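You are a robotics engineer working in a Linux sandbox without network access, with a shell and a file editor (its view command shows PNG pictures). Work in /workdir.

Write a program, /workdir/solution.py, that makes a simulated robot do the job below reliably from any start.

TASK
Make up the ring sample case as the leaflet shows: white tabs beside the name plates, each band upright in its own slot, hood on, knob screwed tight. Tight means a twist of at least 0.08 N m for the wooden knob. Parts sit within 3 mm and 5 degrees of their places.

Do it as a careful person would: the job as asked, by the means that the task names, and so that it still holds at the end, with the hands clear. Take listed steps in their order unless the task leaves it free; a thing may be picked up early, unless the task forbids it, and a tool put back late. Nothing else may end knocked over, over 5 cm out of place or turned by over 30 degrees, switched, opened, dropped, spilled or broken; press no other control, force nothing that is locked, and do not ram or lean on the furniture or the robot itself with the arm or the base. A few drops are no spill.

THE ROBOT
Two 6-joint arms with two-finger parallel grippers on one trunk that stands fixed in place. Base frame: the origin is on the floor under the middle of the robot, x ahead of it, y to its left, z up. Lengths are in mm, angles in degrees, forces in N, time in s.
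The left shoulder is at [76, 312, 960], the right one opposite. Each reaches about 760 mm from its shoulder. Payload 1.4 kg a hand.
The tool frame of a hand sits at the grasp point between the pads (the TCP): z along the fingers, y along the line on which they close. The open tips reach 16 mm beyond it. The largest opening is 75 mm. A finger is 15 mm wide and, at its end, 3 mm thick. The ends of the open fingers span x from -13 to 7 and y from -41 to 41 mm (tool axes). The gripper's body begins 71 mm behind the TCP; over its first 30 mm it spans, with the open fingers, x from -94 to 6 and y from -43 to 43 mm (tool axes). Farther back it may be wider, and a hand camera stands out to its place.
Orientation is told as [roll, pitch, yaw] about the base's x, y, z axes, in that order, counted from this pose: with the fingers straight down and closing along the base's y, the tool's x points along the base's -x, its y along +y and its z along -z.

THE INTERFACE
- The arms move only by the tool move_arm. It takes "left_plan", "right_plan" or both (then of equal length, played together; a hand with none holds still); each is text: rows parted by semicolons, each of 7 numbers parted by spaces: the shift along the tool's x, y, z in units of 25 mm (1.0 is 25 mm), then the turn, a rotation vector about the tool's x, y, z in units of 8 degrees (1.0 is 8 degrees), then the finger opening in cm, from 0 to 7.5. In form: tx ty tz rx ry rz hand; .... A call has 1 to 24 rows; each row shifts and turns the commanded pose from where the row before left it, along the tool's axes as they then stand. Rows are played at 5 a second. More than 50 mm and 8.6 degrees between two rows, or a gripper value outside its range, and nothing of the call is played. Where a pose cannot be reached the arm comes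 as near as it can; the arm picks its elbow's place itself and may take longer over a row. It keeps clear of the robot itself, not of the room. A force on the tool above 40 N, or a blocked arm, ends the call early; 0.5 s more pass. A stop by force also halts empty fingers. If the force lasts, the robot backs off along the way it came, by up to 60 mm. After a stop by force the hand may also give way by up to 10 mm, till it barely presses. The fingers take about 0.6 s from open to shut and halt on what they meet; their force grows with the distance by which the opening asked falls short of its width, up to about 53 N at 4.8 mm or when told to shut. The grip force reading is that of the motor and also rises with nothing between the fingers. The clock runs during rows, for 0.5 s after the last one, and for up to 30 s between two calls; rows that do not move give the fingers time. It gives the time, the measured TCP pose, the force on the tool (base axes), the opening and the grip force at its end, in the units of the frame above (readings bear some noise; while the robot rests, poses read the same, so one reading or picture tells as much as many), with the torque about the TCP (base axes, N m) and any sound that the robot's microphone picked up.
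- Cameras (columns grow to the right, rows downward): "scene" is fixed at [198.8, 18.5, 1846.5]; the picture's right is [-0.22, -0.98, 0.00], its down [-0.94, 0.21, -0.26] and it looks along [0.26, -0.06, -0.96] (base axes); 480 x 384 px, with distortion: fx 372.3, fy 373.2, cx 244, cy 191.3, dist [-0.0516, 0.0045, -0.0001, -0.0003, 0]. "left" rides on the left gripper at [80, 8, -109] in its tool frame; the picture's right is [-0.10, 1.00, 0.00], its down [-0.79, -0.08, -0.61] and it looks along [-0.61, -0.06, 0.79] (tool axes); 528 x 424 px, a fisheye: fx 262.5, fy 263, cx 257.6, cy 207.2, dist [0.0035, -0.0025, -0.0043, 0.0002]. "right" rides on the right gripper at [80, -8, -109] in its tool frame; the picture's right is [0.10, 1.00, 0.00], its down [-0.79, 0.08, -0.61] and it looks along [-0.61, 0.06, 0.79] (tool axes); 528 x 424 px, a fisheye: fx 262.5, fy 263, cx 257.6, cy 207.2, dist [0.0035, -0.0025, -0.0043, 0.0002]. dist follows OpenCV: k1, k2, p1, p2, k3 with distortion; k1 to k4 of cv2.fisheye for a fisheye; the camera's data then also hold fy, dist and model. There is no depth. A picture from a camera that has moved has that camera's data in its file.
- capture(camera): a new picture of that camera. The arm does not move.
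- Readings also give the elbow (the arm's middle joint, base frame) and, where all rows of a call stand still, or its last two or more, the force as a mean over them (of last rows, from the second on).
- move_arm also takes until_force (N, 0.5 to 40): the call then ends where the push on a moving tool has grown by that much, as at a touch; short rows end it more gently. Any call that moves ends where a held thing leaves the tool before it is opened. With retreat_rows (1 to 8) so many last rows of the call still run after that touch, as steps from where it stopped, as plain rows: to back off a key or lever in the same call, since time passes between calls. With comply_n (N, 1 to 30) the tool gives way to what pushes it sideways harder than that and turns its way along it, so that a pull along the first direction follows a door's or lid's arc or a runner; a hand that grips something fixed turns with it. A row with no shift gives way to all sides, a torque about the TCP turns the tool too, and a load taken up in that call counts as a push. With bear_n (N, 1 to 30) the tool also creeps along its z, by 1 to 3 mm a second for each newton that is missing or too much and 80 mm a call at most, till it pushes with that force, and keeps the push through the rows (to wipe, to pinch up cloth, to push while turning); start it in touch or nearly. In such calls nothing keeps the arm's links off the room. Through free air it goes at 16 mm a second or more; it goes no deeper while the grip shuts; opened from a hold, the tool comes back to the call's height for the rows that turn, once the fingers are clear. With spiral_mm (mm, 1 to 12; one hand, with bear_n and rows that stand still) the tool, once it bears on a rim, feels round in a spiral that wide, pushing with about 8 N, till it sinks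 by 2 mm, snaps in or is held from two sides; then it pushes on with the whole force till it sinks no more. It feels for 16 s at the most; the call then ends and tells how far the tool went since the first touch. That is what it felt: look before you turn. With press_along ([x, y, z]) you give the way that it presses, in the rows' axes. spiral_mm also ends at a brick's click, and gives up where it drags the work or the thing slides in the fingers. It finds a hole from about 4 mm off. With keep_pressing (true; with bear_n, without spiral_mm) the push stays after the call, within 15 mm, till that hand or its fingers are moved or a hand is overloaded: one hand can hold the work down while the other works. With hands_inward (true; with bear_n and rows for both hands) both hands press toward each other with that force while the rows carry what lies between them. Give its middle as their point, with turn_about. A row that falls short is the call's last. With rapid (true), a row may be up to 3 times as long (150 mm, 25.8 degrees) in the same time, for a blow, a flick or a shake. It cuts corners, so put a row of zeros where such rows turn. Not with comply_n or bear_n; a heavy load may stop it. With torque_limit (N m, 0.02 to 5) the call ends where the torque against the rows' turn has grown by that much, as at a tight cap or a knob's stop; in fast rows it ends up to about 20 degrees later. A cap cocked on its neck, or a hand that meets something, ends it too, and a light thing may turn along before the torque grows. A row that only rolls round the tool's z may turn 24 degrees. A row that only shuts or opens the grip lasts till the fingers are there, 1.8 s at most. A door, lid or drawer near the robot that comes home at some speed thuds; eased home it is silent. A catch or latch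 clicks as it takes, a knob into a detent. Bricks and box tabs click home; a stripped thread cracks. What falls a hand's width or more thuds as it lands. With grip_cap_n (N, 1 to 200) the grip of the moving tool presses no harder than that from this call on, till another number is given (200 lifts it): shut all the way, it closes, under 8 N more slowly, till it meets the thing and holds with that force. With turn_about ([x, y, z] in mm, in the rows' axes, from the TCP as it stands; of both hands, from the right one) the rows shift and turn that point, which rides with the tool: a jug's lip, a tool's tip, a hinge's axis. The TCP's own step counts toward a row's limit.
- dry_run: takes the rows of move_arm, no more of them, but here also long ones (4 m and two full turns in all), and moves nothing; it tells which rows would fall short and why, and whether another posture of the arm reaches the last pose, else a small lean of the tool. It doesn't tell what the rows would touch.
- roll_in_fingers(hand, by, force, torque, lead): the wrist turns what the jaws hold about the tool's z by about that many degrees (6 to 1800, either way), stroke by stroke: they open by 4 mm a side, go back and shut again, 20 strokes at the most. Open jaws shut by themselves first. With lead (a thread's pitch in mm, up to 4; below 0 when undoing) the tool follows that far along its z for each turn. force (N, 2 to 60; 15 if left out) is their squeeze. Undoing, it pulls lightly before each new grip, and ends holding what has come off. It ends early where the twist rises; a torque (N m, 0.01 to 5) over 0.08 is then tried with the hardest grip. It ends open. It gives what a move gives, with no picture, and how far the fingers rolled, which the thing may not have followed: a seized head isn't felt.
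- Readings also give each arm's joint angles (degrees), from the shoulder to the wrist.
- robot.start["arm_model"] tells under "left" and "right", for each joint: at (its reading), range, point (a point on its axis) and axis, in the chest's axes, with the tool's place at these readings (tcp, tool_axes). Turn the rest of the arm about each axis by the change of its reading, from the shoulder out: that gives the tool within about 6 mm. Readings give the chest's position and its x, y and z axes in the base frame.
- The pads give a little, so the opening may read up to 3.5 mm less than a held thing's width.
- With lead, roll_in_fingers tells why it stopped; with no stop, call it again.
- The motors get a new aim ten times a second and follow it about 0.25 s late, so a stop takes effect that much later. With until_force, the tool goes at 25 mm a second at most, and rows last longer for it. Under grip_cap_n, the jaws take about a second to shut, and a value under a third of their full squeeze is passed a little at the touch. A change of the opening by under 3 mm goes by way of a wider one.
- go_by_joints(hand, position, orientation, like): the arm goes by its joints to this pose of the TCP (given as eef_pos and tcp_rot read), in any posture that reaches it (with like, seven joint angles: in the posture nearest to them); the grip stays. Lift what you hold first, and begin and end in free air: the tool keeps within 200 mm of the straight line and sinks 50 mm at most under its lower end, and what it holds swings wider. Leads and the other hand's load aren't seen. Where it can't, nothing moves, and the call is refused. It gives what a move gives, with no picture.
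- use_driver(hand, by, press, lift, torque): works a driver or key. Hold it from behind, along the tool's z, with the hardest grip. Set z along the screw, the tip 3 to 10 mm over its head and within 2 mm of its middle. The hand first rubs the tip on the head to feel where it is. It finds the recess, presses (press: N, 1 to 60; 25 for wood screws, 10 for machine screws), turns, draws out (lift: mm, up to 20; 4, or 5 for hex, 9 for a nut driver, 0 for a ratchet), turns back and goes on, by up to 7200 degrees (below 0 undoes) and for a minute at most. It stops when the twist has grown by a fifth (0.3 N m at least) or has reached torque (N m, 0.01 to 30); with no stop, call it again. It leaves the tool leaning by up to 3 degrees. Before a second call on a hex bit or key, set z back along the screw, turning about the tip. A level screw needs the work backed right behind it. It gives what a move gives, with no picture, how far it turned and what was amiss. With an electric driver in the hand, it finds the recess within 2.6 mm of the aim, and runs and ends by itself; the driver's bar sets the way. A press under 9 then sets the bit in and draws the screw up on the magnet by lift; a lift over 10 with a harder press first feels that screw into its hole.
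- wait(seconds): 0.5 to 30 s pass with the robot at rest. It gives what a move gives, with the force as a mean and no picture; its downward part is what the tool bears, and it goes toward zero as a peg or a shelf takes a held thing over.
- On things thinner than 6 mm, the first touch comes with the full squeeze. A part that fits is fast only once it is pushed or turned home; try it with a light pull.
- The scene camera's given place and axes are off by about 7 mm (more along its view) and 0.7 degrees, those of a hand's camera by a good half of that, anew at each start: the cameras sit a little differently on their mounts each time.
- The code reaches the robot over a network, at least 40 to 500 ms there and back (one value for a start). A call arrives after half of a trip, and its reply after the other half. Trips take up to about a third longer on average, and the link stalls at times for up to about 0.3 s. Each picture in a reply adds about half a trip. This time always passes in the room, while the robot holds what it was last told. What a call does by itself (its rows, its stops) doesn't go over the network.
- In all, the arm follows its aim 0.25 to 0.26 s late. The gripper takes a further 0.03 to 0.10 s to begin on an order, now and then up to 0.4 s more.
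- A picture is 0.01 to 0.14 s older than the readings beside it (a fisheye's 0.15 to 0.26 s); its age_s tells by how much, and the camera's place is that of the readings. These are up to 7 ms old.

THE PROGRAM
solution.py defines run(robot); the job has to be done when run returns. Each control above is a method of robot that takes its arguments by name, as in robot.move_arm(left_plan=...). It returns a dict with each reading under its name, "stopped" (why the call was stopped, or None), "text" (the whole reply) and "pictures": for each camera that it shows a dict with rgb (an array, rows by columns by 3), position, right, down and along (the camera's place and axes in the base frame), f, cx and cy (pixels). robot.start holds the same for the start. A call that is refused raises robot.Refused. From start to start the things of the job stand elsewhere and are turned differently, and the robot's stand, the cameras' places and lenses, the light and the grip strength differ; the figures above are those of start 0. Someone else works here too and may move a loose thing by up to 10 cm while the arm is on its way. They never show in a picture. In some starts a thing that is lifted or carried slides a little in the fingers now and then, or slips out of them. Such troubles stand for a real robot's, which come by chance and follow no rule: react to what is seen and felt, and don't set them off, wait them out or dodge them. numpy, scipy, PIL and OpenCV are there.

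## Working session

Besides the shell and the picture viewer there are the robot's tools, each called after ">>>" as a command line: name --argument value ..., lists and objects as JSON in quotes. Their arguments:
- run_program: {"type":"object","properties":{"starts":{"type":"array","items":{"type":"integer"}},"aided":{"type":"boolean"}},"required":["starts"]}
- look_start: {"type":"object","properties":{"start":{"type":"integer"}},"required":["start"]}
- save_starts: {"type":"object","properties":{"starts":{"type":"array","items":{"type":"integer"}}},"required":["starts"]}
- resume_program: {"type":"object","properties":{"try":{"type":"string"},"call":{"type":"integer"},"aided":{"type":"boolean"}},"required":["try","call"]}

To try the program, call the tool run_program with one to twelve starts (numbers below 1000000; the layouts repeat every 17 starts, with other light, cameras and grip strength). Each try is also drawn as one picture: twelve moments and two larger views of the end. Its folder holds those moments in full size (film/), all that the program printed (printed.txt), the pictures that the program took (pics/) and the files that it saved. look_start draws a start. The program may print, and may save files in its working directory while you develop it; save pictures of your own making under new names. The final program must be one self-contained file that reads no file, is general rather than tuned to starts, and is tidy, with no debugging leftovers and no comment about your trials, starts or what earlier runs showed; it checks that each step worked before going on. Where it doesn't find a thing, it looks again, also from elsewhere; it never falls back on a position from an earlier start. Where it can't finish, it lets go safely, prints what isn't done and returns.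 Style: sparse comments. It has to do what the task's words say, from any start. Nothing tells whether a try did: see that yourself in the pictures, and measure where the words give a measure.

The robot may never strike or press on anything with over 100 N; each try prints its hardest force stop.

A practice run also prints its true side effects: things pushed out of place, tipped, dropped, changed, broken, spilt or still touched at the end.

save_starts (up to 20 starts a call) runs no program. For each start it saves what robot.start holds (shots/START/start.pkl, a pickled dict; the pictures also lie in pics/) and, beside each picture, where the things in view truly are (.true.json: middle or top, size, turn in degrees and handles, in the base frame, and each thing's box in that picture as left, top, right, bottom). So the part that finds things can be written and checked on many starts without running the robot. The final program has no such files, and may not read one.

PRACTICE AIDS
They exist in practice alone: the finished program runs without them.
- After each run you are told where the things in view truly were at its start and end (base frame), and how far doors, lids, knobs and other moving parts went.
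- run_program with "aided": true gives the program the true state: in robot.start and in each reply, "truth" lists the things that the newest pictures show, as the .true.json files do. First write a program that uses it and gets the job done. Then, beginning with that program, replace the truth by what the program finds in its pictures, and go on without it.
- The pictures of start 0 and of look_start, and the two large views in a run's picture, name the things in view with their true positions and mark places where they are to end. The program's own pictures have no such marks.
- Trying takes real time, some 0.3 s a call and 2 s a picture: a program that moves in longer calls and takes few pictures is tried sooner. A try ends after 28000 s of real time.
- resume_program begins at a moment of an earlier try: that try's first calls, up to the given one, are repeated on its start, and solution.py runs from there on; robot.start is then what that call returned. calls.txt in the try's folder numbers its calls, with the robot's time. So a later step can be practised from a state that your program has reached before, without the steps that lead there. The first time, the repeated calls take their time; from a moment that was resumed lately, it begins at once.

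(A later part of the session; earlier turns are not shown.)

```bash
cd /workdir && ls && ls src dev && wc -l src/*.py && cat src/kin.py src/cam.py
```

```text
dev
pics
runs
shots
solution.py
src
start0
dev:
a.png
an1.py
an2.py
an3.py
an4.py
b.png
casefits.pkl
crops.py
d8.pkl
data.py
e2.py
e3.py
e4.py
e5.py
e6.py
e7.py
e8.py
e9.py
exp_base.py
feas.py
fing.py
fit7.py
fitcase.py
fitgeo.py
fits7.pkl
k1.py
layouts.json
layouts.py
lib.py
lib_old.py
m0.png
m1.png
mk.sh
mm.py
mont.py
mounts.pkl
off.py
order
s0.png
src_old
t1.py
t2.py
t3.py
xb.py

src:
arm.py
cam.py
find.py
grip.py
kin.py
parts.py
shapes.py
world.py
  186 src/arm.py
   92 src/cam.py
   62 src/find.py
   80 src/grip.py
  132 src/kin.py
   37 src/parts.py
  191 src/shapes.py
  119 src/world.py
  899 total
import cv2
import numpy as np
from scipy import ndimage, optimize
from scipy.spatial import ConvexHull
from scipy.spatial.transform import Rotation


# ---------------------------------------------------------------- geometry

def rot(axis, degrees):
    axis = np.asarray(axis, float)
    return cv2.Rodrigues(axis / np.linalg.norm(axis) * np.radians(degrees))[0]


def rx(a):
    c, s = np.cos(np.radians(a)), np.sin(np.radians(a))
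    return np.array([[1, 0, 0], [0, c, -s], [0, s, c]])


def ry(a):
    c, s = np.cos(np.radians(a)), np.sin(np.radians(a))
    return np.array([[c, 0, s], [0, 1, 0], [-s, 0, c]])


def rz(a):
    c, s = np.cos(np.radians(a)), np.sin(np.radians(a))
    return np.array([[c, -s, 0], [s, c, 0], [0, 0, 1]])


def pose(p=(0, 0, 0), R=None):
    T = np.eye(4)
    T[:3, 3] = p
    if R is not None:
        T[:3, :3] = R
    return T


def inv(T):
    return pose(-T[:3, :3].T @ T[:3, 3], T[:3, :3].T)


def apply(T, points):
    return np.asarray(points, float) @ T[:3, :3].T + T[:3, 3]


def rotvec(R):
    return Rotation.from_matrix(R).as_rotvec(degrees=True)


def from_rotvec(v):
    return cv2.Rodrigues(np.radians(np.asarray(v, float)))[0]


def wrap(a):
    return (a + 180.0) % 360.0 - 180.0


def heading(T):
    return np.degrees(np.arctan2(T[1, 0], T[0, 0]))


def shifted(T, d):
    return pose(T[:3, 3] + d, T[:3, :3])


def blend(A, B, t):
    R = A[:3, :3] @ from_rotvec(t * rotvec(A[:3, :3].T @ B[:3, :3]))
    return pose(A[:3, 3] + t * (B[:3, 3] - A[:3, 3]), R)


DOWN = np.diag([-1.0, 1.0, -1.0])
UP = np.array([0.0, 0.0, 1.0])


def from_rpy(rpy):
    return rz(rpy[2]) @ ry(rpy[1]) @ rx(rpy[0]) @ DOWN


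def to_rpy(R):
    return Rotation.from_matrix(R @ DOWN).as_euler("xyz", degrees=True)


# -------------------------------------------------------------- kinematics
# Joint vectors here have the same sense on both arms: slew, shoulder, elbow,
# wrist pitch, wrist lean, wrist roll.

SHOULDER = {"left": np.array([60.0, 300.0, 960.0]), "right": np.array([60.0, -300.0, 960.0])}
JOINT_SIGN = {"left": np.array([-1, 1, 1, 1, 1, 1]), "right": np.array([1, 1, 1, 1, -1, -1])}
JOINT_ZERO = np.array([0, 0, 0, 0, 90, 0])
Q_MIN = np.array([-148.0, -88, 2, -88, -88, -118])
Q_MAX = np.array([148.0, 118, 175, 88, 88, 118])
UPPER_ARM, FOREARM, WRIST = 264.0, float(np.hypot(245, 60)), 74.0
FOREARM_BEND = float(np.degrees(np.arctan2(60, 245)))
WRIST_TO_TCP = np.array([-44.0, 0.0, -166.3])


def chain(side, q):
    """Tool pose, and a point on the axis and the axis of each joint."""
    R0 = rz(q[0])
    p1 = SHOULDER[side] + 20 * R0[:, 0]
    p2 = p1 + UPPER_ARM * (R0 @ ry(q[1]))[:, 2]
    p3 = p2 + FOREARM * (R0 @ ry(q[1] + q[2] - FOREARM_BEND))[:, 2]
    R3 = R0 @ ry(q[1] + q[2] + q[3] - 180)
    p4 = p3 - WRIST * R3[:, 2]
    R5 = R3 @ rx(q[4]) @ rz(q[5])
    points = np.array([SHOULDER[side], p1, p2, p3, p4, p4])
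    axes = np.array([UP, R0[:, 1], R0[:, 1], R0[:, 1], R3[:, 0], R5[:, 2]])
    return pose(p4 + R5 @ WRIST_TO_TCP, R5 @ DOWN), points, axes


def forward(side, q):
    return chain(side, q)[0]


def inverse(side, T):
    """Elbow-up joint vector of a tool pose, or None beyond the arm's length."""
    R5 = T[:3, :3] @ DOWN
    w = T[:3, 3] - R5 @ WRIST_TO_TCP - SHOULDER[side]
    slew = np.degrees(np.arctan2(w[1], w[0]))
    M = rz(-slew) @ R5
    lean = np.degrees(np.arcsin(np.clip(-M[1, 2], -1, 1)))
    pitch = np.arctan2(M[0, 2], M[2, 2])
    roll = np.degrees(np.arctan2(M[1, 0], M[1, 1]))
    r = np.hypot(w[0], w[1]) - 20 + WRIST * np.sin(pitch)
    h = w[2] + WRIST * np.cos(pitch)
    c = (r * r + h * h - UPPER_ARM ** 2 - FOREARM ** 2) / (2 * UPPER_ARM * FOREARM)
    if abs(c) > 1:
        return None
    bend = np.arccos(c)
    shoulder = np.degrees(np.arctan2(r, h) - np.arctan2(FOREARM * np.sin(bend), UPPER_ARM + FOREARM * c))
    elbow = np.degrees(bend) + FOREARM_BEND
    return np.array([slew, shoulder, elbow, np.degrees(pitch) + 180 - shoulder - elbow, lean, roll])


# ---------------------------------------------------------------- pictures

class Picture:
    """One camera frame with its lens model; `reported` is the camera pose that came with it."""

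    def __init__(self, data):
        self.rgb = np.asarray(data["rgb"], np.float32)
        self.height, self.width = self.rgb.shape[:2]
        self.focal = np.array([data["f"], data.get("fy", data["f"])], float)
        self.centre = np.array([data["cx"], data["cy"]], float)
        self.dist = np.append(np.asarray(data.get("dist", []), float), np.zeros(5))
        self.fisheye = data.get("model") == "fisheye"
        u, _, vt = np.linalg.svd(np.array([data["right"], data["down"], data["along"]], float).T)
        self.reported = pose(data["position"], u @ vt)
        self.maps = {}
        self.usable = np.zeros((self.height, self.width), np.uint8)
        self.usable[3:-3, 3:-3] = 1
        if self.fisheye:
            v, u = np.indices(self.usable.shape)
            self.usable[np.hypot(u - self.centre[0], v - self.centre[1]) > 1.02 * self.focal[0]] = 0

    def _radial(self, r):
        k, r2 = self.dist, r * r
        if self.fisheye:
            return 1 + r2 * (k[0] + r2 * (k[1] + r2 * (k[2] + r2 * k[3])))
        return 1 + r2 * (k[0] + r2 * k[1])

    def project(self, P):
        """Pixels of points given in the camera's frame."""
        P = np.asarray(P, float)
        side = np.maximum(np.hypot(P[..., 0], P[..., 1]), 1e-9)
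        angle = np.arctan2(side, P[..., 2])
        r = angle if self.fisheye else np.tan(np.minimum(angle, 1.4))
        r = r * self._radial(np.minimum(r, 1.6))
        return P[..., :2] * (r / side)[..., None] * self.focal + self.centre

    def rays(self, pixels):
        xy = (np.asarray(pixels, float) - self.centre) / self.focal
        seen = np.maximum(np.linalg.norm(xy, axis=-1), 1e-9)
        r = seen
        for _ in range(5):
            r = seen / self._radial(np.minimum(r, 1.6))
        angle = r if self.fisheye else np.arctan(r)
        return np.concatenate([xy * (np.sin(angle) / seen)[..., None], np.cos(angle)[..., None]], -1)

    def sample(self, pixels, image=None, how=cv2.INTER_LINEAR):
        image = self.rgb if image is None else image
        pixels = np.asarray(pixels, np.float32)
        flat = pixels.reshape(-1, 2)
        grid = np.pad(flat, ((0, 512 - len(flat) % 512), (0, 0))).reshape(-1, 512, 2)
        values = cv2.remap(image, grid, None, how, borderMode=cv2.BORDER_REPLICATE)
        return values.reshape((-1,) + image.shape[2:])[:len(flat)].reshape(pixels.shape[:-1] + image.shape[2:])

    def sees(self, pixels):
        return self.sample(pixels, self.usable, cv2.INTER_NEAREST) > 0

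    def profiles(self, pixels, normals, reach):
        """Colours across edges, at half-pixel steps up to `reach` pixels to either side."""
        steps = np.arange(-2 * reach, 2 * reach + 1) / 2.0
        along = normals[:, ::-1] * [1, -1]
        grid = pixels[:, None, None] + steps[:, None, None] * normals[:, None, None] \
            + np.array([-1.2, 0, 1.2])[:, None] * along[:, None, None]
        return steps, self.sample(grid, how=cv2.INTER_CUBIC).mean(2)


def peaks(steps, response, count):
    """Offsets and heights of the strongest local maxima in each row."""
    a, b, c = response[:, :-2], response[:, 1:-1], response[:, 2:]
    height = np.where((b > a) & (b >= c), b, 0)
    best = np.argsort(-height, axis=1)[:, :count]
    a, b, c, height = (np.take_along_axis(v, best, 1) for v in (a, b, c, height))
    fine = np.clip(0.5 * (a - c) / np.minimum(a - 2 * b + c, -1e-6), -0.5, 0.5)
    return steps[best + 1] + fine * (steps[1] - steps[0]), height


def slope(profile, blur=1.4):
    return 2 * ndimage.gaussian_filter1d(profile, blur, axis=1, order=1, mode="nearest")


def twist(x):
    return pose(x[:3], from_rotvec(x[3:]))


def edge_geometry(picture, P, tangents):
    """Pixels and unit normals of edge points, and the normal's pixel shift per mm of the point."""
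    pixels = picture.project(P)
    J = np.stack([picture.project(P + 0.05 * e) - pixels for e in np.eye(3)], -1) / 0.05
    t = np.einsum("nij,nj->ni", J, tangents)
    normals = t[:, ::-1] * [1, -1] / np.maximum(np.linalg.norm(t, axis=1), 1e-9)[:, None]
    return pixels, normals, np.einsum("ni,nij->nj", normals, J)
```

```bash
cd /workdir && cat src/grip.py src/shapes.py src/parts.py
```

```text
# ----------------------------------------------------------------- gripper
# Outline of a finger as its camera sees it: tool x, distance from the pad, tool z.

FINGER_OUTLINE = np.array([[-48.65, 2.16, -33.53], [-17.1, -0.03, 1.02], [-3, -0.03, 16.81], [7.89, -0.03, 12.55],
                           [7.89, 1.75, 12.55], [8.41, 6.31, -14.62], [7.79, 22.47, -51.63]])
CAMERA_MOUNT = {"left": pose([80, 8, -110], from_rotvec([-28.42, -31.35, 91.79])),
                "right": pose([80, -8, -110], from_rotvec([-30.54, -27.70, 81.13]))}


def finger_edges(gap, outline=FINGER_OUTLINE):
    points, tangents = [], []
    for side in (1, -1):
        corners = (outline + [0, gap / 2, 0]) * [1, side, 1]
        for k, count in enumerate((11, 4, 2, 1, 6, 13)):
            if k > 2 or gap > 28:
                t = (np.arange(count)[:, None] + 1) / (count + 1)
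                points.append(corners[k] + t * (corners[k + 1] - corners[k]))
                tangents.append(np.tile(side * (corners[k + 1] - corners[k]), (count, 1)))
    return np.vstack(points), np.vstack(tangents)


def finger_matches(picture, mount, reach, outline=FINGER_OUTLINE):
    points, tangents = finger_edges(picture.gap, outline)
    P = apply(inv(mount), points)
    pixels, normals, J = edge_geometry(picture, P, tangents @ mount[:3, :3])
    steps, profile = picture.profiles(pixels, normals, reach)
    green = profile[..., 1]
    dark = np.median(picture.sample(pixels - 6 * normals)[:, 1])
    from_finger = np.roll(green, 4, axis=1) < 1.6 * dark + 10
    offset, height = peaks(steps, slope(green) * (0.1 + from_finger), 1)
    near = np.abs(steps - offset) < 1.3
    offset, height = peaks(steps, np.where(near, slope(green), -1.0), 1)
    return pixels, normals, np.hstack([J, np.radians(np.cross(P, J))]), offset[:, 0], height[:, 0]


def find_mount(side, pictures):
    """Where the camera sits on the hand, from the fingers' outline in its pictures."""
    mount = CAMERA_MOUNT[side]
    for span, step, width in ((9, 1.5, 3.0), (2, 0.5, 1.5)):
        line = np.arange(-span, span + 0.1, step)
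        shifts = np.stack(np.meshgrid(line, line, 2 * line), -1).reshape(-1, 3)
        score = 0
        for picture in pictures:
            points, tangents = finger_edges(picture.gap)
            P = apply(inv(mount), points)
            normals = edge_geometry(picture, P, tangents @ mount[:3, :3])[1]
            pixels = picture.project(P - shifts[:, None])
            green = np.log(picture.rgb[..., 1] + 10)
            inside = picture.sample(pixels - width * normals, green)
            contrast = picture.sample(pixels + width * normals, green) - inside
            score = score + np.clip(contrast, -0.3, 0.6).sum(1)
        mount = mount @ pose(shifts[np.argmax(score)])
    stiffness = np.diag(1 / np.array([3, 3, 7, 0.25, 0.25, 0.25]) ** 2)
    for scale in (2, 1, 0.5, 0.4, 0.4):
        away = inv(CAMERA_MOUNT[side]) @ mount
        H, g = stiffness.copy(), -stiffness @ np.append(away[:3, 3], rotvec(away[:3, :3]))
        for picture in pictures:
            _, _, J, offset, height = finger_matches(picture, mount, 5)
            weight = 2 * (height > 3) / (1 + (offset / scale) ** 2) ** 2
            H += J.T @ (J * weight[:, None])
            g -= J.T @ (offset * weight)
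        mount = mount @ twist(np.linalg.solve(H, g))
    return mount


def corners(lo, hi):
    return np.array([[x, y, z] for x in (lo[0], hi[0]) for y in (lo[1], hi[1]) for z in (lo[2], hi[2])], float)


def mask_gripper(picture, mount):
    finger = np.vstack([FINGER_OUTLINE, [[8, 29, -62], [8, 29, -76], [8, 1, -76], [-90, 2, -62], [-90, 29, -62]]])
    parts = [(finger + [0, picture.gap / 2, 0]) * [1, side, 1] for side in (1, -1)]
    parts += [corners((-94, y, -130), (8, y + 16, -57)) for y in range(-48, 48, 16)]
    mask = np.zeros_like(picture.usable)
    for part in parts:
        pixels = np.round(picture.project(apply(inv(mount), part))).astype(np.int32)
        cv2.fillConvexPoly(mask, cv2.convexHull(pixels), 1)
    picture.usable[cv2.dilate(mask, np.ones((5, 5), np.uint8)) > 0] = 0


# ------------------------------------------------------- colours and shapes
# Colours hold for pictures that are balanced on the table's colour.

TABLE = 740.0
COLOURS = {"table": (100, 122, 96), "deck": (205, 160, 95), "walnut": (92, 66, 48), "slot": (60, 42, 25),
           "green": (24, 85, 53), "red": (110, 25, 33), "blue": (24, 38, 95), "tab": (205, 205, 182),
           "hollow": (8, 10, 10), "rack": (60, 64, 60), "strip": (135, 100, 62), "rose": (195, 130, 95),
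           "yellow": (165, 132, 38), "white": (160, 163, 150), "knob": (75, 52, 38), "brass": (170, 135, 45),
           "glass": (98, 124, 112), "paper": (205, 200, 180)}
PAINT = {name: k for k, name in enumerate(COLOURS)}
PALETTE = np.array(list(COLOURS.values()), float)
SIDE_SHADE = 0.55


def tint(rgb):
    return (rgb - rgb.mean(-1, keepdims=True)) / (rgb.sum(-1, keepdims=True) + 20)


class Block:
    """A box with pockets (x0, x1, y0, y1, floor height, floor colour, wall colour) in its top."""

    def __init__(self, lo, hi, colour, pockets=()):
        self.lo, self.hi = np.array(lo, float), np.array(hi, float)
        self.colour, self.pockets = colour, pockets
        self.vertices = corners(lo, hi)

        def loop(x0, x1, y0, y1, z):
            c = [(x0, y0, z), (x1, y0, z), (x1, y1, z), (x0, y1, z)]
            return [(c[k], c[(k + 1) % 4]) for k in range(4)]

        top, foot = (loop(lo[0], hi[0], lo[1], hi[1], z) for z in (hi[2], lo[2]))
        rims = [s for pocket in pockets for s in loop(*pocket[:4], hi[2])]
        segments = np.array(top + rims + foot + [(a[0], b[0]) for a, b in zip(top, foot)], float)
        counts = [max(1, round(np.linalg.norm(b - a) ** 0.7 / 1.3) - 1) for a, b in segments]
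        t = np.concatenate([(np.arange(n) + 1) / (n + 1) for n in counts])
        index = np.repeat(np.arange(len(segments)), counts)
        tangents = (segments[:, 1] - segments[:, 0])[index]
        self._edges = segments[index, 0] + t[:, None] * tangents, tangents, index

    def edges(self, eye):
        """Points on the edges, their directions and the number of the edge that each lies on."""
        return self._edges

    def cast(self, origin, rays):
        """Distance, colour index and shading of where each ray meets the block."""
        a, b = (self.lo - origin) / rays, (self.hi - origin) / rays
        enter = np.minimum(a, b)
        distance = enter.max(1)
        distance[(distance > np.maximum(a, b).min(1)) | (distance < 0)] = np.inf
        level = enter.argmax(1) == 2
        paint = np.full(len(rays), PAINT[self.colour])
        on_top = np.flatnonzero(level & np.isfinite(distance) & (rays[:, 2] < 0))
        x, y = (origin[:2] + distance[on_top, None] * rays[on_top, :2]).T
        for x0, x1, y0, y1, floor, floor_colour, wall_colour in self.pockets:
            k = on_top[(x > x0) & (x < x1) & (y > y0) & (y < y1)]
            leave = np.maximum(([x0, y0, floor] - origin) / rays[k], ([x1, y1, self.hi[2]] - origin) / rays[k])
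            distance[k], level[k] = leave.min(1), leave.argmin(1) == 2
            paint[k] = np.where(level[k], PAINT[floor_colour], PAINT[wall_colour])
        return distance, paint, np.where(level, 1.0, SIDE_SHADE)


class Round:
    """A convex turned solid, given by (radius, height) pairs."""

    def __init__(self, profile, colour, turned=np.eye(3)):
        angles = np.radians(np.arange(0, 360, 10))
        self.vertices = np.array([[r * np.cos(a), r * np.sin(a), z] for r, z in profile for a in angles]) @ turned.T
        self.colour, self.lo, self.hi = colour, self.vertices.min(0), self.vertices.max(0)
        self.hull = ConvexHull(self.vertices)
        self.planes = np.unique(self.hull.equations.round(6), axis=0)

    def edges(self, eye):
        front = self.hull.equations @ np.append(eye, 1) > 0
        face, k = np.nonzero(front[:, None] & ~front[self.hull.neighbors])
        a, b = (self.vertices[self.hull.simplices[face, (k + j) % 3]] for j in (1, 2))
        return (a + b) / 2, b - a, (a + b > self.lo + self.hi) @ [1, 2, 4]

    def cast(self, origin, rays):
        rate = rays @ self.planes[:, :3].T
        t = -(self.planes @ np.append(origin, 1)) / rate
        distance = np.where(rate < 0, t, 0).max(1)
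        distance[distance > np.where(rate > 0, t, np.inf).min(1)] = np.inf
        return distance, np.full(len(rays), PAINT[self.colour]), np.full(len(rays), 0.85)


class Shape:
    def __init__(self, *solids):
        self.solids = solids
        self.vertices = np.vstack([solid.vertices for solid in solids])
        self.lo, self.hi = self.vertices.min(0), self.vertices.max(0)
        self.middle, self.radius = (self.lo + self.hi) / 2, np.linalg.norm(self.hi - self.lo) / 2
        self.colour = solids[0].colour


def cast(scene, rays, through_glass=True):
    """Distance, colour index and colour along rays, for (shape, pose in the camera's frame) pairs."""
    distance = np.full(len(rays), np.inf)
    paint, shade = np.zeros(len(rays), int), np.ones(len(rays))
    for shape, T in scene:
        middle = apply(T, shape.middle)
        near = np.flatnonzero(middle @ middle - (rays @ middle) ** 2 < shape.radius ** 2)
        if not len(near):
            continue
        origin, local = inv(T)[:3, 3], rays[near] @ T[:3, :3] + 1e-12
        for solid in shape.solids:
            if not (through_glass and solid.colour == "glass"):
                d, p, s = solid.cast(origin, local)
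                nearer = d < distance[near]
                k = near[nearer]
                distance[k], paint[k], shade[k] = d[nearer], p[nearer], s[nearer]
    return distance, paint, PALETTE[paint] * shade[:, None]


def table_gain(picture, camera):
    """The factors on the picture's channels that give the table its standard colour, if it shows."""
    x, y = np.meshgrid(np.arange(200, 720, 8.0), np.arange(-480, 560, 8.0))
    pixels = picture.project(apply(inv(camera), np.stack([x, y, 0 * x + TABLE], -1).reshape(-1, 3)))
    colours = picture.sample(pixels[picture.sees(pixels)])
    r, g, b = np.log(colours + 1).T
    like = (g - r > 0.04) & (g - r < 0.55) & (g - b > 0.02) & (g - b < 0.6) & (2 * g - r - b > 0.27) & (g > 3.4)
    if like.sum() < 30:
        return None
    colours = colours[like]
    return PALETTE[0] / np.median(colours[colours[:, 1] >= np.percentile(colours[:, 1], 35)], 0)


class Matches:
    """Edge points of one solid with the places where the picture may show each of them."""

    def __init__(self, picture, solid, T, scene, reach):
        points, tangents, segment = solid.edges(inv(T)[:3, 3])
        P = apply(T, points)
        pixels, normals, _ = edge_geometry(picture, P, tangents @ T[:3, :3].T)
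        k = np.flatnonzero(picture.sees(pixels + 2 * normals) & picture.sees(pixels - 2 * normals))
        length = np.linalg.norm(P[k], axis=1)
        k = k[cast(scene, P[k] / length[:, None])[0] > length - 1.0]
        if solid.colour == "glass":
            eye = inv(T)[:3, 3]
            outer = (points[k] < solid.lo + 0.1) & (eye < solid.lo) | (points[k] > solid.hi - 0.1) & (eye > solid.hi)
            k = k[outer.any(1) & (tangents[k, 2] == 0)]
            self.offsets, self.quality = self._brass_lines(*picture.profiles(pixels[k], normals[k], reach + 1))
            self.trust = np.ones(len(k))
        else:
            beside = pixels[k] + np.array([-2.4, -0.4, 0.4, 2.4])[:, None, None] * normals[k]
            _, paint, colour = cast(scene, picture.rays(beside.reshape(-1, 2)))
            paint, colour = paint.reshape(4, len(k)), colour.reshape(4, len(k), 3)
            step = colour[2] - colour[1]
            size = np.linalg.norm(step, axis=1)
            crowding = np.maximum(*(((colour[j + 1] - colour[j]) * step).sum(1) for j in (0, 2)))
            keep = (size > 30) & (crowding < 0.4 * size ** 2)
            k, paint, colour = k[keep], paint[1:3, keep], colour[1:3, keep]
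            crease = paint[0] == paint[1]
            plain = crease | (paint == PAINT["hollow"]).any(0)
            self.offsets, self.quality = self._steps(*picture.profiles(pixels[k], normals[k], reach + 1), colour, plain)
            self.trust = np.where(crease, 0.4, 1.0)
        self.picture, self.points, self.normals, self.pixels = picture, points[k], normals[k], pixels[k]
        self.variance = 0.3 + 0.06 * np.bincount(segment[k])[segment[k]]

    @staticmethod
    def _brass_lines(steps, profile):
        ridge = -4 * ndimage.gaussian_filter1d(profile[..., 0] - profile[..., 2], 1.8, axis=1, order=2, mode="nearest")
        offsets, height = peaks(steps, ridge, 3)
        return offsets, np.clip(height / 6, 0, 1) ** 2

    @staticmethod
    def _steps(steps, profile, colour, plain):
        """Edges like the expected step; where the tint should change, a shadow's edge does not count."""
        step, turn = colour[1] - colour[0], tint(colour[1]) - tint(colour[0])
        size, turn_size = np.linalg.norm(step, axis=1)[:, None], np.linalg.norm(turn, axis=1)[:, None]
        change = slope(profile)
        strength = np.linalg.norm(change, axis=2)
        aligned = np.clip(2.5 * np.einsum("nsc,nc->ns", change, step / size) / (strength + 1e-6) - 0.7, 0, 1)
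        tinted = np.einsum("nsc,nc->ns", slope(tint(profile), 2.4), turn / (turn_size ** 2 + 1e-9))
        tinted = np.clip(9 * tinted - 0.35, 0, 1)
        clear_turn = (turn_size > 0.05) | (colour == PALETTE[0]).all(2).any(0)[:, None]
        gate = np.where(clear_turn & ~plain[:, None], tinted * (0.7 + 0.3 * aligned), aligned)
        offsets, height = peaks(steps, strength, 6)
        gate = np.take_along_axis(gate, np.round(2 * (offsets - steps[0])).astype(int), 1)
        return offsets, gate * np.clip(height / (0.08 * size + 3), 0, 1) ** 2

    def residuals(self, T, scale):
        """Pixel misses, their weights, the points in the camera's frame and the misses' gradients."""
        P = apply(T, self.points)
        across = (self.picture.project(P + 0.05 * np.eye(4, 3)[:, None]) - self.pixels) * self.normals
        across = across.sum(2)
        miss = self.offsets - across[3][:, None]
        weight = self.quality / (1 + (miss / scale) ** 2) ** 2
        best = np.arange(len(P)), weight.argmax(1)
        return miss[best], weight[best] * self.trust, P, (across[:3] - across[3]).T / 0.05


# ------------------------------------------------------------------- parts
# A part's frame has z up as the part stands in the case, and y across its thin side.
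# The case's x runs from the plate slots along the pockets.

ROWS = {"white": 47.5, "yellow": 0.0, "rose": -47.5}
VELVET = {"white": "green", "yellow": "red", "rose": "blue"}
BAND_WIDTH = {"wide": 8.0, "medium": 5.5, "narrow": 3.0}
BAND_SLOT = {"wide": 40.0, "medium": 0.0, "narrow": -40.0}
POCKET_X, PLATE_X, FLOOR, DECK = 19.3, -65.55, 12.0, 20.0
RACK_SLOTS = [(x, y) for x in (-58, 0, 58) for y in (-42, 0, 42)]
STRIP_SLOTS = (-48, 0, 48)

CASE = Shape(Block((-100, -86, 0), (100, 86, FLOOR), "walnut"),
             Block((-90, -75, FLOOR), (90, 75, DECK), "deck",
                   [(POCKET_X - 61.2, POCKET_X + 61.2, y - 16, y + 16, FLOOR, "walnut", "deck") for y in ROWS.values()]
                   + [(PLATE_X - 15.7, PLATE_X + 15.7, y - 2.6, y + 2.6, FLOOR, "slot", "slot") for y in ROWS.values()]))
RACK = Shape(Block((-82, -56, 0), (82, 56, 14), "rack"))
STRIP = Shape(Block((-72, -16, 0), (72, 16, 14), "strip"))
HOOD = Shape(Block((-93, -78, 0), (93, 78, 45), "glass"), Round([(10, 45), (10, 47)], "brass"),
             Round([(3, 47), (3, 57)], "brass"))
KNOB = Shape(Round([(8, 0), (13, 14), (13, 18), (11, 22), (6, 24)], "knob"))


def bar_shape(colour):
    slots = [(BAND_SLOT[size] - width / 2 - 0.5, BAND_SLOT[size] + width / 2 + 0.5, -11.2, 11.2, 10, "hollow", "hollow")
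             for size, width in BAND_WIDTH.items()]
    return Shape(Block((-60, -15, 0), (60, 15, 20), colour, [(-58.3, -47.8, -11.3, 11.3, 19.99, "tab", "tab")] + slots))


def plate_shape(metal):
    return Shape(Block((-15, -2, 0), (15, 2, 28), metal))


def band_shape(metal, width):
    return Shape(Round([(9.8, -width / 2), (10.5, -width / 5), (10.5, width / 5), (9.8, width / 2)], metal, rx(90)))
```

```bash
cd /workdir && cat src/world.py src/arm.py src/find.py
```

```text
# ------------------------------------------------------------- world model

def adjoint(T):
    """Turns a small twist in the frame T into one in the base frame."""
    R = T[:3, :3]
    return np.block([[R, np.radians(np.cross(T[:3, 3], R.T).T)], [np.zeros((3, 3)), R]])


def planar(shift, turn):
    return np.array([shift, shift, 0, 0, 0, turn], float)


class Body:
    """A thing whose pose is estimated relative to what carries it: the table, another body or a hand."""

    def __init__(self, world, name, shape):
        self.world, self.name, self.shape = world, name, shape
        self.block = world.add(np.zeros(6))
        self.parent = self.rest = None
        world.bodies.append(self)

    def put(self, parent, rest, sigma):
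        self.parent, self.rest = parent, rest
        self.world.fade(self.block, 0, sigma)

    def forget(self):
        self.parent = self.rest = None

    def loosen(self, sigma):
        self.world.P[self.block, self.block] += np.diag(np.square(sigma))

    @property
    def known(self):
        return self.rest is not None and (self.parent is None or self.parent.known)

    @property
    def local(self):
        return self.rest @ twist(self.world.x[self.block])

    @property
    def pose(self):
        return self.parent.pose @ self.local if self.parent else self.local

    @property
    def middle(self):
        return apply(self.pose, self.shape.middle)

    def sensitivity(self):
        S = self.parent.sensitivity() if self.parent else np.zeros((6, len(self.world.x)))
        S[:, self.block] = adjoint(self.pose)
        return S


class World:
    """A Kalman filter over the arms' calibration and the poses of all things, fed by edges in pictures."""

    def __init__(self):
        self.x, self.P = np.zeros(0), np.zeros((0, 0))
        self.bodies = []

    def add(self, sigma):
        block = slice(len(self.x), len(self.x) + len(sigma))
        self.x, self.P = np.pad(self.x, (0, len(sigma))), np.pad(self.P, (0, len(sigma)))
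        self.fade(block, 0, sigma)
        return block

    def fade(self, block, keep, sigma):
        self.x[block] *= keep
        self.P.T[:, block] *= keep
        self.P[:, block] *= keep
        self.P[block, block] += np.diag((1 - np.square(keep)) * np.square(sigma))

    def scene(self, camera, without=()):
        return [(body.shape, inv(camera) @ body.pose) for body in self.bodies if body.known and body not in without]

    def _solve(self, prior, H, g):
        P = np.linalg.solve(np.eye(len(prior)) + self.P @ H, self.P)
        self.x = prior + P @ (g + H @ (self.x - prior))
        return (P + P.T) / 2

    def measure(self, G, miss, sigma):
        weighted = G.T / np.square(sigma)
        self.P = self._solve(self.x, weighted @ G, weighted @ miss)

    def fit(self, arm, picture, bodies, reaches):
        """Bring the bodies' edges onto the picture's; tells for each how well and on how many points it fits."""
        prior = self.x.copy()
        for reach in reaches:
            camera = arm.camera
            scene = self.scene(camera)
            matches = {body: [Matches(picture, solid, inv(camera) @ body.pose, scene, reach)
                              for solid in body.shape.solids] for body in bodies}
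            relative = {body: adjoint(inv(camera)) @ (body.sensitivity() - arm.sensitivity()) for body in bodies}
            for scale in np.geomspace(0.8 * reach, 0.3 * reach, 4):
                H, g, camera = np.zeros_like(self.P), np.zeros_like(self.x), arm.camera
                for body in bodies:
                    T, G = inv(camera) @ body.pose, relative[body]
                    for match in matches[body]:
                        miss, weight, P, J = match.residuals(T, scale)
                        J = np.hstack([J, np.radians(np.cross(P, J))])
                        weighted = J.T * weight / (match.variance * max(1, scale))
                        H += G.T @ (weighted @ J) @ G
                        g += G.T @ (weighted @ miss)
                covariance = self._solve(prior, H, g)
        self.P = covariance
        return {body: self._agreement(matches[body], inv(arm.camera) @ body.pose) for body in bodies}

    @staticmethod
    def _agreement(matches, T):
        """The share of edge points that found their edge, along the direction in which it is least."""
        found, sought = 1.2 * np.eye(2), 2 * np.eye(2)
        for match in matches:
            _, weight, _, J = match.residuals(T, 1.5)
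            J = J[:, :2] / np.linalg.norm(J[:, :2], axis=1, keepdims=True)
            found += J.T * weight @ J
            sought += J.T * match.trust @ J
        return np.linalg.eigvals(np.linalg.solve(sought, found)).real.min(), sum(len(m.points) for m in matches)


# -------------------------------------------------------------------- arms

BACKLASH = np.array([0.18, 0.08, 0.02, 0.05, 0.09, 0.06])
SLACK = np.array([0.6, 0.6, 0.6, 0.15, 0.15, 0.1])
WOBBLE = np.array([0.12, 0.06, 0.04, 0.06, 0.06, 0.06])
JOINT_GAIN = np.array([0, 0.011, 0.006, -0.008, -0.005, 0])
MID_POSTURE = np.array([0, 45, 80, 55, 0, 0])
STIFFNESS = np.array([1.4, 1.4, 1.4, 0.175, 0.175, 0.175])
REST_SHARE = np.array([0.6, 0.3, 0.3, 0.4, 0.4, 0.4])
PULSE_SCATTER = np.array([0.15, 0.1, 0.12, 0.08, 0.06, 0.06])
JOINT_SETS = np.array([[k >> j & 1 for j in range(6)] for k in range(1, 64)], float)


def jacobian(side, q):
    T, points, axes = chain(side, q)
    return np.vstack([np.radians(np.cross(axes, T[:3, 3] - points).T), axes.T])


def difference(A, B):
    """Shift and turn, in base axes, that lead from B to A."""
    return np.append(A[:3, 3] - B[:3, 3], rotvec(A[:3, :3] @ B[:3, :3].T))


def friction(side, q):
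    """The middle and the half width of the band by which a joint's aim may lead without moving it."""
    T, points, axes = chain(side, q)
    centres = np.vstack([(points[1:4] + points[2:5]) / 2, points[4], apply(T, [-35, 0, -100])])
    weights = np.outer([1.4, 1.0, 0.5, 0.4, 0.7], [0, 0, -9.81e-3])
    load = np.array([np.cross(centres - points[j], weights)[max(j - 1, 0):].sum(0) @ axes[j] for j in range(6)])
    return load * [0, -0.02, -0.055, 0, -0.5, 0], [0.25, 0.1, 0.1, 0.5, 0.6, 0.55] + abs(load) * [0, 0.125, 0.15, 0.6, 0.6, 0]


class Arm:
    """One arm: its readings, the estimate of its true pose, and moves that allow for its joints' friction."""

    known = True

    def __init__(self, robot, world, side):
        self.robot, self.world, self.side = robot, world, side
        self.offsets = world.add([1.5, 0.8, 0.8, 2, 2.5, 2.5])
        self.gains = world.add([0.003, 0.005, 0.005, 0.005, 0.005, 0.001])
        self.base = world.add([3, 3, 2, 0.25, 0.25, 0])
        self.flange = world.add([1.5, 1.5, 1.5, 0.4, 0.4, 0.4])
        self.slack = world.add(SLACK)
        self.wobble = world.add(WOBBLE)
        self.mount = CAMERA_MOUNT[side]
        self.gain = np.ones(3)
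        self.q, self.lag, self.stiction = None, np.zeros(6), np.zeros((3, 6))
        self.read(robot.start)
        self.aim, self.opening = self.q.copy(), 75.0

    def read(self, reply):
        joints = (np.delete(reply[self.side + "_joint angles"], 2) - JOINT_ZERO) * JOINT_SIGN[self.side]
        tool = pose(reply[self.side + "_eef_pos"], from_rpy(reply[self.side + "_tcp_rot"]))
        J = jacobian(self.side, joints)
        noise = np.diag([9, 9, 9, 1.5, 1.5, 1.5])
        q = joints + J.T @ np.linalg.solve(J @ J.T + noise, difference(tool, forward(self.side, joints)))
        if self.q is not None:
            moved, strain = np.abs(q - self.q), q - self.aim
            floating = np.clip(self.lag - (q - self.q), -BACKLASH, BACKLASH) * np.where(moved > 0.1, 0.5, 1)
            self.lag = np.where(np.abs(strain) > 0.07, BACKLASH * np.sign(strain), floating)
            self.world.fade(self.slack, 0.97 * np.exp(-moved.sum() / 60), SLACK)
            self.world.fade(self.wobble, 0.9 * np.exp(-(moved / 0.2) ** 2), WOBBLE)
        self.q, self.reply, self.gap = q, reply, reply[self.side + "_finger_gap"]

    def _frames(self):
        x = self.world.x
        base = pose(SHOULDER[self.side]) @ twist(x[self.base]) @ pose(-SHOULDER[self.side])
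        return base, twist(x[self.flange] + x[self.slack]), x[self.offsets], JOINT_GAIN + x[self.gains]

    def pose_at(self, q):
        base, flange, offsets, gains = self._frames()
        return base @ forward(self.side, q + offsets + gains * (q - MID_POSTURE)) @ flange

    def joints_for(self, T):
        base, flange, offsets, gains = self._frames()
        q = inverse(self.side, inv(base) @ T @ inv(flange))
        return None if q is None else (q - offsets + gains * MID_POSTURE) / (1 + gains)

    @property
    def links(self):
        return self.q + self.lag + self.world.x[self.wobble]

    @property
    def pose(self):
        return self.pose_at(self.links)

    @property
    def camera(self):
        return self.pose @ self.mount

    def sensitivity(self):
        S = np.zeros((6, len(self.world.x)))
        _, points, axes = chain(self.side, self.q + self.world.x[self.offsets])
        S[:, self.offsets] = S[:, self.wobble] = np.vstack([np.radians(np.cross(points, axes).T), axes.T])
        S[:, self.gains] = S[:, self.offsets] * (self.q - MID_POSTURE)
        S[:, self.base] = adjoint(pose(SHOULDER[self.side]))
        S[:, self.flange] = S[:, self.slack] = adjoint(self.pose)
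        return S

    def capture(self):
        picture = Picture(self.robot.capture(camera=self.side)["pictures"][self.side])
        picture.gap = self.gap
        return picture

    def prepare(self, picture):
        mask_gripper(picture, self.mount)
        gain = table_gain(picture, self.camera)
        self.gain = self.gain if gain is None else gain
        picture.rgb = picture.rgb * self.gain.astype(np.float32)
        return picture

    def play(self, aims, **options):
        """Send joint aims as rows; false if the robot ended them early."""
        for first in range(0, len(aims), 24):
            rows = []
            for aim in aims[first:first + 24]:
                step = inv(forward(self.side, self.aim)) @ forward(self.side, aim)
                rows.append(" ".join("%.5f" % v for v in (*step[:3, 3] / 25, *rotvec(step[:3, :3]) / 8, self.opening / 10)))
                self.aim = aim
            self.read(self.robot.move_arm(**{self.side + "_plan": ";".join(rows)}, **options))
            if self.reply["stopped"] or "out of reach" in self.reply["text"]:
                self.aim = self.q.copy()
                return False
        return True

    def between(self, start, end, stride=40.0):
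        """Joint aims from start to end, at most `stride` mm and a row's turn apart."""
        count = 1
        while True:
            aims = [start + (end - start) * k / count for k in range(count + 1)]
            poses = [forward(self.side, aim) for aim in aims]
            steps = np.array([difference(a, b) for a, b in zip(poses, poses[1:])])
            worst = max(np.linalg.norm(steps[:, :3], axis=1).max() / stride, np.linalg.norm(steps[:, 3:], axis=1).max() / 8.4)
            if worst <= 1:
                return aims[1:]
            count = max(count + 1, int(count * worst))

    def leading(self, posture, sense, share=1.0):
        """The aim that leads the joints through their backlash and a share of their friction band."""
        middle, band = friction(self.side, posture)
        return posture + middle + sense * (BACKLASH + share * band)

    def drive(self, *postures, stride=40.0, hold=3):
        aims, q = [self.aim], self.links
        for posture in postures:
            sense = np.clip((posture - q) / 0.08, -1, 1)
            aims += self.between(aims[-1], self.leading(q, sense), 49)
            aims += self.between(aims[-1], self.leading(posture, sense), stride)
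            q = posture
        return self.play(aims[1:] + [aims[-1]] * hold + self.between(aims[-1], self.leading(q, sense, REST_SHARE)))

    def nudge(self, step):
        """Turn joints by fractions of a degree, with one short pulse that just overcomes their friction."""
        start, band = self.links, friction(self.side, self.q)[1]
        sense = (np.sign(step) * (np.abs(step) > 0.02)).astype(int)
        kick = sense * (0.1 + self.stiction[sense, range(6)]) + step / 0.55
        peak = np.where(sense, self.leading(start, sense, 1.45) + kick, self.aim)
        before, after = (np.where(sense, self.leading(q, sense, REST_SHARE), self.aim) for q in (start, start + step))
        done = self.play(self.between(self.aim, before, 49) + self.between(before, peak, 49) + self.between(peak, after, 49))
        short = sense * (start + step - self.links)
        self.stiction[sense, range(6)] += 0.8 * short + 0.08 * (short > 0.75 * np.abs(step))
        self.stiction = np.clip(self.stiction, -0.6 * band - 0.2, 0.5 * band + 0.3)
        return done

    def settle(self, target, tolerance, tries=8):
        """Trim the tool's pose till its miss, in the target's axes, is within the tolerances."""
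        axes = np.kron(np.eye(2), target[:3, :3].T) / np.array(tolerance, float)[:, None]
        for _ in range(tries):
            miss = axes @ difference(target, self.pose)
            if np.abs(miss).max() < 1:
                return True
            J = (axes @ jacobian(self.side, self.q)) * JOINT_SETS[:, None]
            effect = np.sum(J ** 2, axis=1)
            H = J.transpose(0, 2, 1) @ J + (0.004 * effect + 0.02)[:, None] * np.eye(6)
            steps = np.linalg.solve(H, (miss @ J)[..., None])[..., 0]
            step = steps[np.argmin(effect @ PULSE_SCATTER ** 2 - np.sum(steps * (miss @ J), axis=1))]
            if not (self.nudge(step) if np.abs(step).max() < 1 else self.drive(self.links + step, stride=10)):
                return False
        return np.abs(axes @ difference(target, self.pose)).max() < 2

    def fingers(self, opening, **options):
        self.opening = opening
        return self.play([self.aim] * 2, **options)


# ---------------------------------------------------------- finding things

def likeness(picture, colour):
    """How much each pixel looks like the colour, from 0 to 1."""
    if colour not in picture.maps:
        rgb, standard = cv2.GaussianBlur(picture.rgb, (0, 0), 0.8), PALETTE[PAINT[colour]]
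        hue = tint(standard)
        strength = np.linalg.norm(hue)
        off = tint(rgb) - hue
        along = off @ hue / strength
        across = np.sum(off ** 2, -1) - along ** 2
        light = np.log((rgb.sum(-1) + 20) / (standard.sum() + 20))
        distance = (along / (0.015 + 0.4 * strength)) ** 2 + across / (0.015 + 0.17 * strength) ** 2 + (light / 0.65) ** 2
        picture.maps[colour] = (1 / (1 + distance ** 2)).astype(np.float32)
    return picture.maps[colour]


def top_view(shape, stance, step):
    """What a shape shows from above, as (colour, height, points, weight); a rim around it counts against."""
    line = np.arange(-shape.radius - 3 * step, shape.radius + 3 * step, step / 2)
    x, y = np.meshgrid(line, line)
    eye = apply(stance, shape.middle) + 1e5 * UP
    rays = np.stack([x, y, 0 * x - 1e5], -1).reshape(-1, 3)
    rays /= np.linalg.norm(rays, axis=1)[:, None]
    distance, paint, _ = cast([(shape, shifted(stance, -eye))], rays, through_glass=False)
    points, height = eye[:2] + np.stack([x, y], -1).reshape(-1, 2), eye[2] - distance
    inside = np.isfinite(distance)
    layers = [(colour, np.median(height[paint == k]), points[paint == k], np.mean(paint[inside] == k) ** 0.4)
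              for colour, k in PAINT.items() if (paint == k).any() and colour not in ("table", "hollow")]
    main = max(layers, key=lambda layer: layer[3])
    away = ndimage.distance_transform_edt(~inside.reshape(x.shape)).ravel()
    layers.append((main[0], main[1], points[(away > 1) & (away < 6)], -0.6 * main[3]))
    total = sum(abs(layer[3]) for layer in layers)
    return [(colour, z, points, weight / total) for colour, z, points, weight in layers]


def search(picture, camera, shape, stance, span, turns):
    """The best match of a shape within `span` mm of its stance and turned by one of `turns`: (score, pose)."""
    step = np.clip(shape.radius / 18, 1.5, 4.0)
    centre = stance[:3, 3] * [1, 1, 0]
    layers = top_view(shape, shifted(stance, -centre), step)
    half = int(max(np.linalg.norm(layer[2], axis=1).max() for layer in layers) / step + 1)
    line = step * np.arange(-half - int(span / step), half + int(span / step) + 1)
    x, y = np.meshgrid(line, line, indexing="ij")
    maps = []
    for colour, z, _, _ in layers:
        pixels = picture.project(apply(inv(camera), centre + np.stack([x, y, 0 * x + z], -1)))
        maps.append((2 * picture.sample(pixels, likeness(picture, colour)) - 0.8) * picture.sees(pixels))
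    best = -np.inf, stance
    for turn in turns:
        score = 0
        for plane, (_, _, points, weight) in zip(maps, layers):
            kernel = np.zeros((2 * half + 1, 2 * half + 1), np.float32)
            cells = np.round(points @ rz(turn)[:2, :2].T / step).astype(int) + half
            np.add.at(kernel, tuple(cells.T), weight / len(points))
            score = score + cv2.matchTemplate(plane, kernel, cv2.TM_CCORR)
        i, j = np.unravel_index(score.argmax(), score.shape)
        if score[i, j] > best[0]:
            best = score[i, j], pose(centre + [line[i + half], line[j + half], 0], rz(turn)) @ shifted(stance, -centre)
    return best
```

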